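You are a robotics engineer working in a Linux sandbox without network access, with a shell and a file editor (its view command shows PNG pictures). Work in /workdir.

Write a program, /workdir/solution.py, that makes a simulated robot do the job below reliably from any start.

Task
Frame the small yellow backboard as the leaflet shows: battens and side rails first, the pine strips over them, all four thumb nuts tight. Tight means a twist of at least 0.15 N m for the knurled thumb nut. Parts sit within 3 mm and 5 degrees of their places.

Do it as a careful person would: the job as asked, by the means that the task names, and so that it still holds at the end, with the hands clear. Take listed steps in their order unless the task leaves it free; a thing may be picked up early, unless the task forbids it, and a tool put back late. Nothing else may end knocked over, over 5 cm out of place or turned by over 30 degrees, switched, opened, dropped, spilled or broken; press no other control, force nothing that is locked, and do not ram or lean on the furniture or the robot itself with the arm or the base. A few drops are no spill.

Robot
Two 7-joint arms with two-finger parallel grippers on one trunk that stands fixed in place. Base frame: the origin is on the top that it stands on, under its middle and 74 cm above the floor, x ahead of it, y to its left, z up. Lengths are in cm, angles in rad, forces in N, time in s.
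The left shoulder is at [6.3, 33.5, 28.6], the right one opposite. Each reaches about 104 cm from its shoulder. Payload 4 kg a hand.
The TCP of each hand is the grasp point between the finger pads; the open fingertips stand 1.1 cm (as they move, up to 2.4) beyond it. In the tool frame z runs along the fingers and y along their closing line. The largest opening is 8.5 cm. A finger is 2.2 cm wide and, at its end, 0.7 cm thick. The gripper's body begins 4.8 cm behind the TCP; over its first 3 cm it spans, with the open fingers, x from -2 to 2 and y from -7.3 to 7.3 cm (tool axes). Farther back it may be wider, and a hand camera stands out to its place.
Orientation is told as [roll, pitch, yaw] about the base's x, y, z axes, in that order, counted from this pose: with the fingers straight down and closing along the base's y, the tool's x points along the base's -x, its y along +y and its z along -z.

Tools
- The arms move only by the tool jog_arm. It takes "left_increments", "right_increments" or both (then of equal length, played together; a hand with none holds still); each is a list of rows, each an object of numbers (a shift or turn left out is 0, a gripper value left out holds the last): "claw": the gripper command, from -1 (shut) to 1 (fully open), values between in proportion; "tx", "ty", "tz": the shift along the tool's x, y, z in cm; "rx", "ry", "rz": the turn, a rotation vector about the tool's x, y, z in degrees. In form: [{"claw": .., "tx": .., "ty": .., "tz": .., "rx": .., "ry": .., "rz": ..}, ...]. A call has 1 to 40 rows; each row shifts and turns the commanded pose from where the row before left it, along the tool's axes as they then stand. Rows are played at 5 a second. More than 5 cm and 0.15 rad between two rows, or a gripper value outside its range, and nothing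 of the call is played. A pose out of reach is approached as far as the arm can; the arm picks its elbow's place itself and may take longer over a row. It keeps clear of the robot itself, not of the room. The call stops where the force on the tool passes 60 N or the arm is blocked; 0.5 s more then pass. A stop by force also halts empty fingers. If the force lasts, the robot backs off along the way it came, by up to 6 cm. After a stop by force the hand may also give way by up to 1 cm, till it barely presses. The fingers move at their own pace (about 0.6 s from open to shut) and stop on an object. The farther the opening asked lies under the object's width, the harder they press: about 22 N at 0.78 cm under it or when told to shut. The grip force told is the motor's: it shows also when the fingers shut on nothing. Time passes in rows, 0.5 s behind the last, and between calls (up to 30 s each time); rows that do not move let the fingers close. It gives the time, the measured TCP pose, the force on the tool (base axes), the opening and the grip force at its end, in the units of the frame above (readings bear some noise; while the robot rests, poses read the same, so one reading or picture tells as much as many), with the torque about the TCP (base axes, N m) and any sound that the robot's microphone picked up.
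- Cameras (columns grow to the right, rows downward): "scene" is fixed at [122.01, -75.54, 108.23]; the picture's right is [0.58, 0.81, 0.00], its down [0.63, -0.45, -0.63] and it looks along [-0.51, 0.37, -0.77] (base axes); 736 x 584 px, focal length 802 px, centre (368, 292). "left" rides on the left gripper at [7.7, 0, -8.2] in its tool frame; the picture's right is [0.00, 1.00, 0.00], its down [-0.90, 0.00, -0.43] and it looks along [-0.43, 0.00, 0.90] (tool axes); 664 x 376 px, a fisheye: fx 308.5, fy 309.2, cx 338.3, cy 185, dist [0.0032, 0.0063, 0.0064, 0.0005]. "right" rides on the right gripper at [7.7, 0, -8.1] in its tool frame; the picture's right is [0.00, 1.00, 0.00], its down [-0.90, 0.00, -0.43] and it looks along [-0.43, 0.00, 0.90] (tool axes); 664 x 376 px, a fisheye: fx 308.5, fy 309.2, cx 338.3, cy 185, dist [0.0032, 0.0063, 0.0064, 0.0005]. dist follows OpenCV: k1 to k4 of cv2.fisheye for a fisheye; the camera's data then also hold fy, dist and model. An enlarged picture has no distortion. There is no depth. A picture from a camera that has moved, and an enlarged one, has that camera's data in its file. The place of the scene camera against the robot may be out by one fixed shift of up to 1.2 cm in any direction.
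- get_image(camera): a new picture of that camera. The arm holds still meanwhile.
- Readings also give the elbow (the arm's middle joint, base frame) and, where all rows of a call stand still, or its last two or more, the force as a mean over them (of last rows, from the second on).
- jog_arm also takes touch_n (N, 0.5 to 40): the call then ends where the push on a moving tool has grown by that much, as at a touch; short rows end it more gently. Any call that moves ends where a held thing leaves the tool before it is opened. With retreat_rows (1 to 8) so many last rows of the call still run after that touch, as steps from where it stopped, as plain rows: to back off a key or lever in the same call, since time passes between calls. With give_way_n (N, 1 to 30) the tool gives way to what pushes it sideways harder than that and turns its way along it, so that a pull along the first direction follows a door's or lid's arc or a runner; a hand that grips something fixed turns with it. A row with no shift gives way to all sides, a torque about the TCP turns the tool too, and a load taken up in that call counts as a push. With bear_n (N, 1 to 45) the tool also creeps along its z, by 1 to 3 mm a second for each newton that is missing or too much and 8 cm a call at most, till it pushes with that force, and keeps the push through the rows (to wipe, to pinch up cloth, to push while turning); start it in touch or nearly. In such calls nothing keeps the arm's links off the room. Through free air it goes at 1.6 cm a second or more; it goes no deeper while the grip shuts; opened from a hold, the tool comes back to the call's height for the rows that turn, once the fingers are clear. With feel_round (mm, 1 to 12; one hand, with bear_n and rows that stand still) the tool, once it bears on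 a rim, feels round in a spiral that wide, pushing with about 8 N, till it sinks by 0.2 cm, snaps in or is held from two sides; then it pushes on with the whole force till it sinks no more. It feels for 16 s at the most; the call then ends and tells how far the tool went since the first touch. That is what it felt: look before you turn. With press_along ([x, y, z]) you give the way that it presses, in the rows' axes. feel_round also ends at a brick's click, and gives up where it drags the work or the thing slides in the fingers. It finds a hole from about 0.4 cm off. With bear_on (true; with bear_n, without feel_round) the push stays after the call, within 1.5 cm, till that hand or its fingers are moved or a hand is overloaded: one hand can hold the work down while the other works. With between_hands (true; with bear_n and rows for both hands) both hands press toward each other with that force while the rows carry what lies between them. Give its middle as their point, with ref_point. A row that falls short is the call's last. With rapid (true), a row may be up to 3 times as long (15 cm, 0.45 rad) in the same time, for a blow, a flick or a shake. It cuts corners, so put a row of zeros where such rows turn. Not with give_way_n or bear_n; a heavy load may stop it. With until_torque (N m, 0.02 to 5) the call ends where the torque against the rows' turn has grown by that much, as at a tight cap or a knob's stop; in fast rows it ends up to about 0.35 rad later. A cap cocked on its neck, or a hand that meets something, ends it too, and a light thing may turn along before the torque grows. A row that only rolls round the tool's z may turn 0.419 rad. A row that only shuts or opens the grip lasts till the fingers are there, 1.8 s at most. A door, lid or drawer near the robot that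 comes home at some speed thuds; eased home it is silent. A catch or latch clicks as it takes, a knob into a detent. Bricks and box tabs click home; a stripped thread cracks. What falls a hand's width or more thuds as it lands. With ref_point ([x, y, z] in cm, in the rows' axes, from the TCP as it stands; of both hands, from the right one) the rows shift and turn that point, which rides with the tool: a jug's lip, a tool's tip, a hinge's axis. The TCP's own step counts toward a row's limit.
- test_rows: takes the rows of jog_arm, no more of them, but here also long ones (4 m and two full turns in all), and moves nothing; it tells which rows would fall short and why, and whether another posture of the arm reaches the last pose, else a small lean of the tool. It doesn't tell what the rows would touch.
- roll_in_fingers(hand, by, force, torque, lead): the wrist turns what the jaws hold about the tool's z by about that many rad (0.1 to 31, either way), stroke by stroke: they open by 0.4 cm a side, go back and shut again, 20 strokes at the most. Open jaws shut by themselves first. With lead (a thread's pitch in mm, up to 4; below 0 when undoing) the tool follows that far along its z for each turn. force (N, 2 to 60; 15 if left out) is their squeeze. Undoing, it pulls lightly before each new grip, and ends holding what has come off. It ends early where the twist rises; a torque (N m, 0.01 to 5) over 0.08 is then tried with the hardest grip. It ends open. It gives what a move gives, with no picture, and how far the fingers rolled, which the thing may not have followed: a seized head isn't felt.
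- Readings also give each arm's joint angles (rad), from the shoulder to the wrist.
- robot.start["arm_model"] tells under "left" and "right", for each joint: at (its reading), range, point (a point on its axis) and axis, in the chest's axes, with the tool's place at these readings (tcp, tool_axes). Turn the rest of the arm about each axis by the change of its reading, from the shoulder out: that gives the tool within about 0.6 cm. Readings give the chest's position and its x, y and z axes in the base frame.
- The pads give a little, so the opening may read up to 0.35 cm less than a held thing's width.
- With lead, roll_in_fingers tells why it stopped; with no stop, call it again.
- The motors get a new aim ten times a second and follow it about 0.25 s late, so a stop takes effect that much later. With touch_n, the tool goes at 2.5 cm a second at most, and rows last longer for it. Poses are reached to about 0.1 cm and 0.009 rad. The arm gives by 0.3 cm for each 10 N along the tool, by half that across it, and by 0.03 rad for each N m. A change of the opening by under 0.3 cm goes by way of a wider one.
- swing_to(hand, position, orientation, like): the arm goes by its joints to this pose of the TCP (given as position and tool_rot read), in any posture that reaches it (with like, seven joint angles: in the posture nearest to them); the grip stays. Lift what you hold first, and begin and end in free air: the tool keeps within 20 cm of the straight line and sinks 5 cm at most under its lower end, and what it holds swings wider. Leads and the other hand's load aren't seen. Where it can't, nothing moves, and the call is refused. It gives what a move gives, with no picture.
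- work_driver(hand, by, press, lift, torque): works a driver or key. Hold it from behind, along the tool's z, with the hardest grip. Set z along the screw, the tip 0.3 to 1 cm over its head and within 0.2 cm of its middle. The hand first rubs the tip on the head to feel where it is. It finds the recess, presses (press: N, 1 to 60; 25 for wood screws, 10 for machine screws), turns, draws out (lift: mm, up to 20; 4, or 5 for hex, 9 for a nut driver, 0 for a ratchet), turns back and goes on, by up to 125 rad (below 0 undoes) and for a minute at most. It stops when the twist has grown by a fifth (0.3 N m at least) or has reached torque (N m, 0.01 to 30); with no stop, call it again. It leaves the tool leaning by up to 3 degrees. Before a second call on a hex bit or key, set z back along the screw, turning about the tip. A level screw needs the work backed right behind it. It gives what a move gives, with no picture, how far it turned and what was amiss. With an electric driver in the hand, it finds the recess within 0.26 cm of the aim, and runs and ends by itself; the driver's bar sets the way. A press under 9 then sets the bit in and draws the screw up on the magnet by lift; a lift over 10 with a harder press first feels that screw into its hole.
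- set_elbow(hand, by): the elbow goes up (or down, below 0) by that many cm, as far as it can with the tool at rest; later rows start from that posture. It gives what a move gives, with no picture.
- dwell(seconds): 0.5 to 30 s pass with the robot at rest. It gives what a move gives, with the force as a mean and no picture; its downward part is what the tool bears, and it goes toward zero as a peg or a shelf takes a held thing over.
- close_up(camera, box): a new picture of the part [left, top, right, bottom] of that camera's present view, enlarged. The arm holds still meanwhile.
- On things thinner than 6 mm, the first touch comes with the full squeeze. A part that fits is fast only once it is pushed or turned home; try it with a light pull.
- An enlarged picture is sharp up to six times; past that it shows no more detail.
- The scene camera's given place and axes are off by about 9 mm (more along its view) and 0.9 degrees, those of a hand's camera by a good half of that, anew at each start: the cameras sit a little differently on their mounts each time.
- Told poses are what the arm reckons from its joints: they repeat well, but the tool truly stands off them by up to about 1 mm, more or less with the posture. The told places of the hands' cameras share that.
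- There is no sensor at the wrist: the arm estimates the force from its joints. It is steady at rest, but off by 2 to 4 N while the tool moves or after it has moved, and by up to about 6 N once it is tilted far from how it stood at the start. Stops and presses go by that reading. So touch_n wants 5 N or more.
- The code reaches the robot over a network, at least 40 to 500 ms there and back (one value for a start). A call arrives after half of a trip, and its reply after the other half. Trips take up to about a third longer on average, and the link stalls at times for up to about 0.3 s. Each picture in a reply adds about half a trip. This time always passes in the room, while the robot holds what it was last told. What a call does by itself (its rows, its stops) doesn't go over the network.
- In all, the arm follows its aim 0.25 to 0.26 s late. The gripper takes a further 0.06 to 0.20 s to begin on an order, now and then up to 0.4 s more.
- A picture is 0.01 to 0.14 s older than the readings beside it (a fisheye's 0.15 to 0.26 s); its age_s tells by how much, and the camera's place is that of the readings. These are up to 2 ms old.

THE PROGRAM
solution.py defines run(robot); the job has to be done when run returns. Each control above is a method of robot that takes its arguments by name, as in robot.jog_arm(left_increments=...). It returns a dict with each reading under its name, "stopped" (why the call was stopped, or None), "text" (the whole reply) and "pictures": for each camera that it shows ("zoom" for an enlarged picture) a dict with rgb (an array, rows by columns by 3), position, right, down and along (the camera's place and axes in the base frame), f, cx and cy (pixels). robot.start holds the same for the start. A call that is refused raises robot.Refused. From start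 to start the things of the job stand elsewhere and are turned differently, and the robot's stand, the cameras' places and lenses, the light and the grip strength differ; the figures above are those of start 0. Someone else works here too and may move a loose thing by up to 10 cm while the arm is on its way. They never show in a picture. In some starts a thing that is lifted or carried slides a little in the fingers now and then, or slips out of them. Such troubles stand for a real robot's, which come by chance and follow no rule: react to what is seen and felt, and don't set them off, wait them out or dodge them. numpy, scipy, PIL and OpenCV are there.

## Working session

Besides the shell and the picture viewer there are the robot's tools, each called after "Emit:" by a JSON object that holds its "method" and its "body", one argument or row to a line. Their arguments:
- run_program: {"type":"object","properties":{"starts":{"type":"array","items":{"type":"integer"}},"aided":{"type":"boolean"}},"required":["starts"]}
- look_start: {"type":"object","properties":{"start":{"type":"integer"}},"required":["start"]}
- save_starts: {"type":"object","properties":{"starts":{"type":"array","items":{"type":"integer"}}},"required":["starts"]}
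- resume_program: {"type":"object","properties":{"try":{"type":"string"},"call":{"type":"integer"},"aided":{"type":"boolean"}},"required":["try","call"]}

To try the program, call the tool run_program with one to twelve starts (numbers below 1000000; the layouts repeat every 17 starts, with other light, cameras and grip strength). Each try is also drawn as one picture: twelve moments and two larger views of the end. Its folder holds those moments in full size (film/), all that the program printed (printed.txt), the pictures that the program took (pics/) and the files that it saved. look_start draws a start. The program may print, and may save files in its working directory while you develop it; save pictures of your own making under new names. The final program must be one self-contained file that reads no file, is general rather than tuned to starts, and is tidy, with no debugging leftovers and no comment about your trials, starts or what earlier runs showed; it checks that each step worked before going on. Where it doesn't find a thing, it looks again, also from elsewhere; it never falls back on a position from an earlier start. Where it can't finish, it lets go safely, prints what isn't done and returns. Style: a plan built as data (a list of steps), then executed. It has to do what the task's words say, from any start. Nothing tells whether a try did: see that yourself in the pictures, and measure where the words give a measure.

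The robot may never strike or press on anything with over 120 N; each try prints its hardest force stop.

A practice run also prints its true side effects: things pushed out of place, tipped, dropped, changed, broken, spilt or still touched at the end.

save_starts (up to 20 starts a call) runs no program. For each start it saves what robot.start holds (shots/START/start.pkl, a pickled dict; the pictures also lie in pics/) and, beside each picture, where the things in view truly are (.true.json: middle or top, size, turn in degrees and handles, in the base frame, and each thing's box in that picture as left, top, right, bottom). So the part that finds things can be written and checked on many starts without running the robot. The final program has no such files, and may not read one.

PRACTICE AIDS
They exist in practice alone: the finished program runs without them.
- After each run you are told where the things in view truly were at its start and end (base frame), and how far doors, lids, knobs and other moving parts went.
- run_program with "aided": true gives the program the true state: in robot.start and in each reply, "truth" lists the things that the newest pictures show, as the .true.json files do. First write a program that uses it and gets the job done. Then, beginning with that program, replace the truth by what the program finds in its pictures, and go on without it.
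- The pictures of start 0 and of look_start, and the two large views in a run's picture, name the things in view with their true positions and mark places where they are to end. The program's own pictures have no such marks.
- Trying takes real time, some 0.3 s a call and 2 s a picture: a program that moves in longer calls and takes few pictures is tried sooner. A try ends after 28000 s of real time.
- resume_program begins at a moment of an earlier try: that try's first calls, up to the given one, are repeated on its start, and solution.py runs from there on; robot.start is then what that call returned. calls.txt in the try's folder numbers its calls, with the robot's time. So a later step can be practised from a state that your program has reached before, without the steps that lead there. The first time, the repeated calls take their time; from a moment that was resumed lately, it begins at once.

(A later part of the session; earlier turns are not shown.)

View /tmp/m.png

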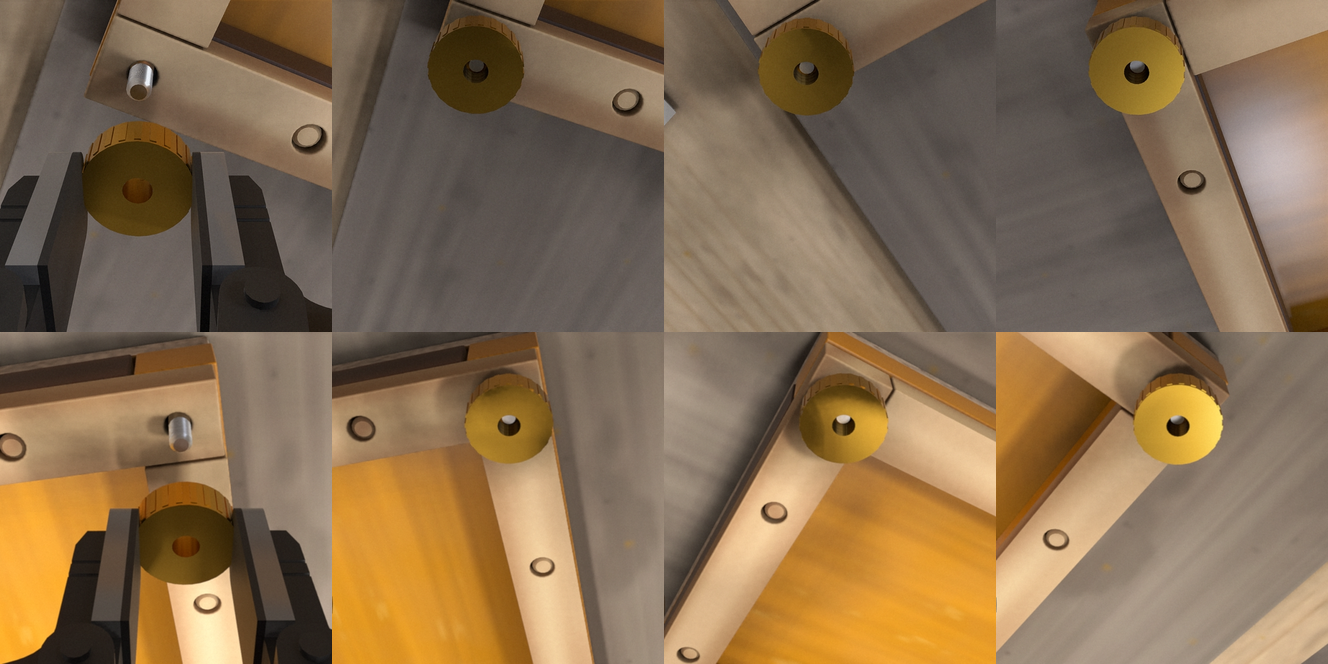

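```bash
cd /workdir; cmp solution.py dev/final_v4.py && cmp solution.py runs/036_start1056/solution.py && echo "same as tried"; grep -n -i -E "open\(|pickle|truth|\.json|start [0-9]|run [0-9]|TODO|debug" solution.py; grep -c "print(" solution.py; cat runs/03[56]_*/printed.txt | sed -E 's/^fit [a-z ]+: //' | sort | uniq -c | sort -rn; grep -l "slipped" runs/03[56]_*/printed.txt | wc -l
```

```text
same as tried
4
     16 The backboard is framed and all four nuts are tight.
     13 the part slipped out of the fingers
      3 the fingers missed the short strip
      2 the grip shut on nothing
      1 the short strip sits askew in the fingers
      1 the nut has shifted in the fingers
      1 the long strip sits askew in the fingers
      1 the fingers met something on the way to the batten
7
```

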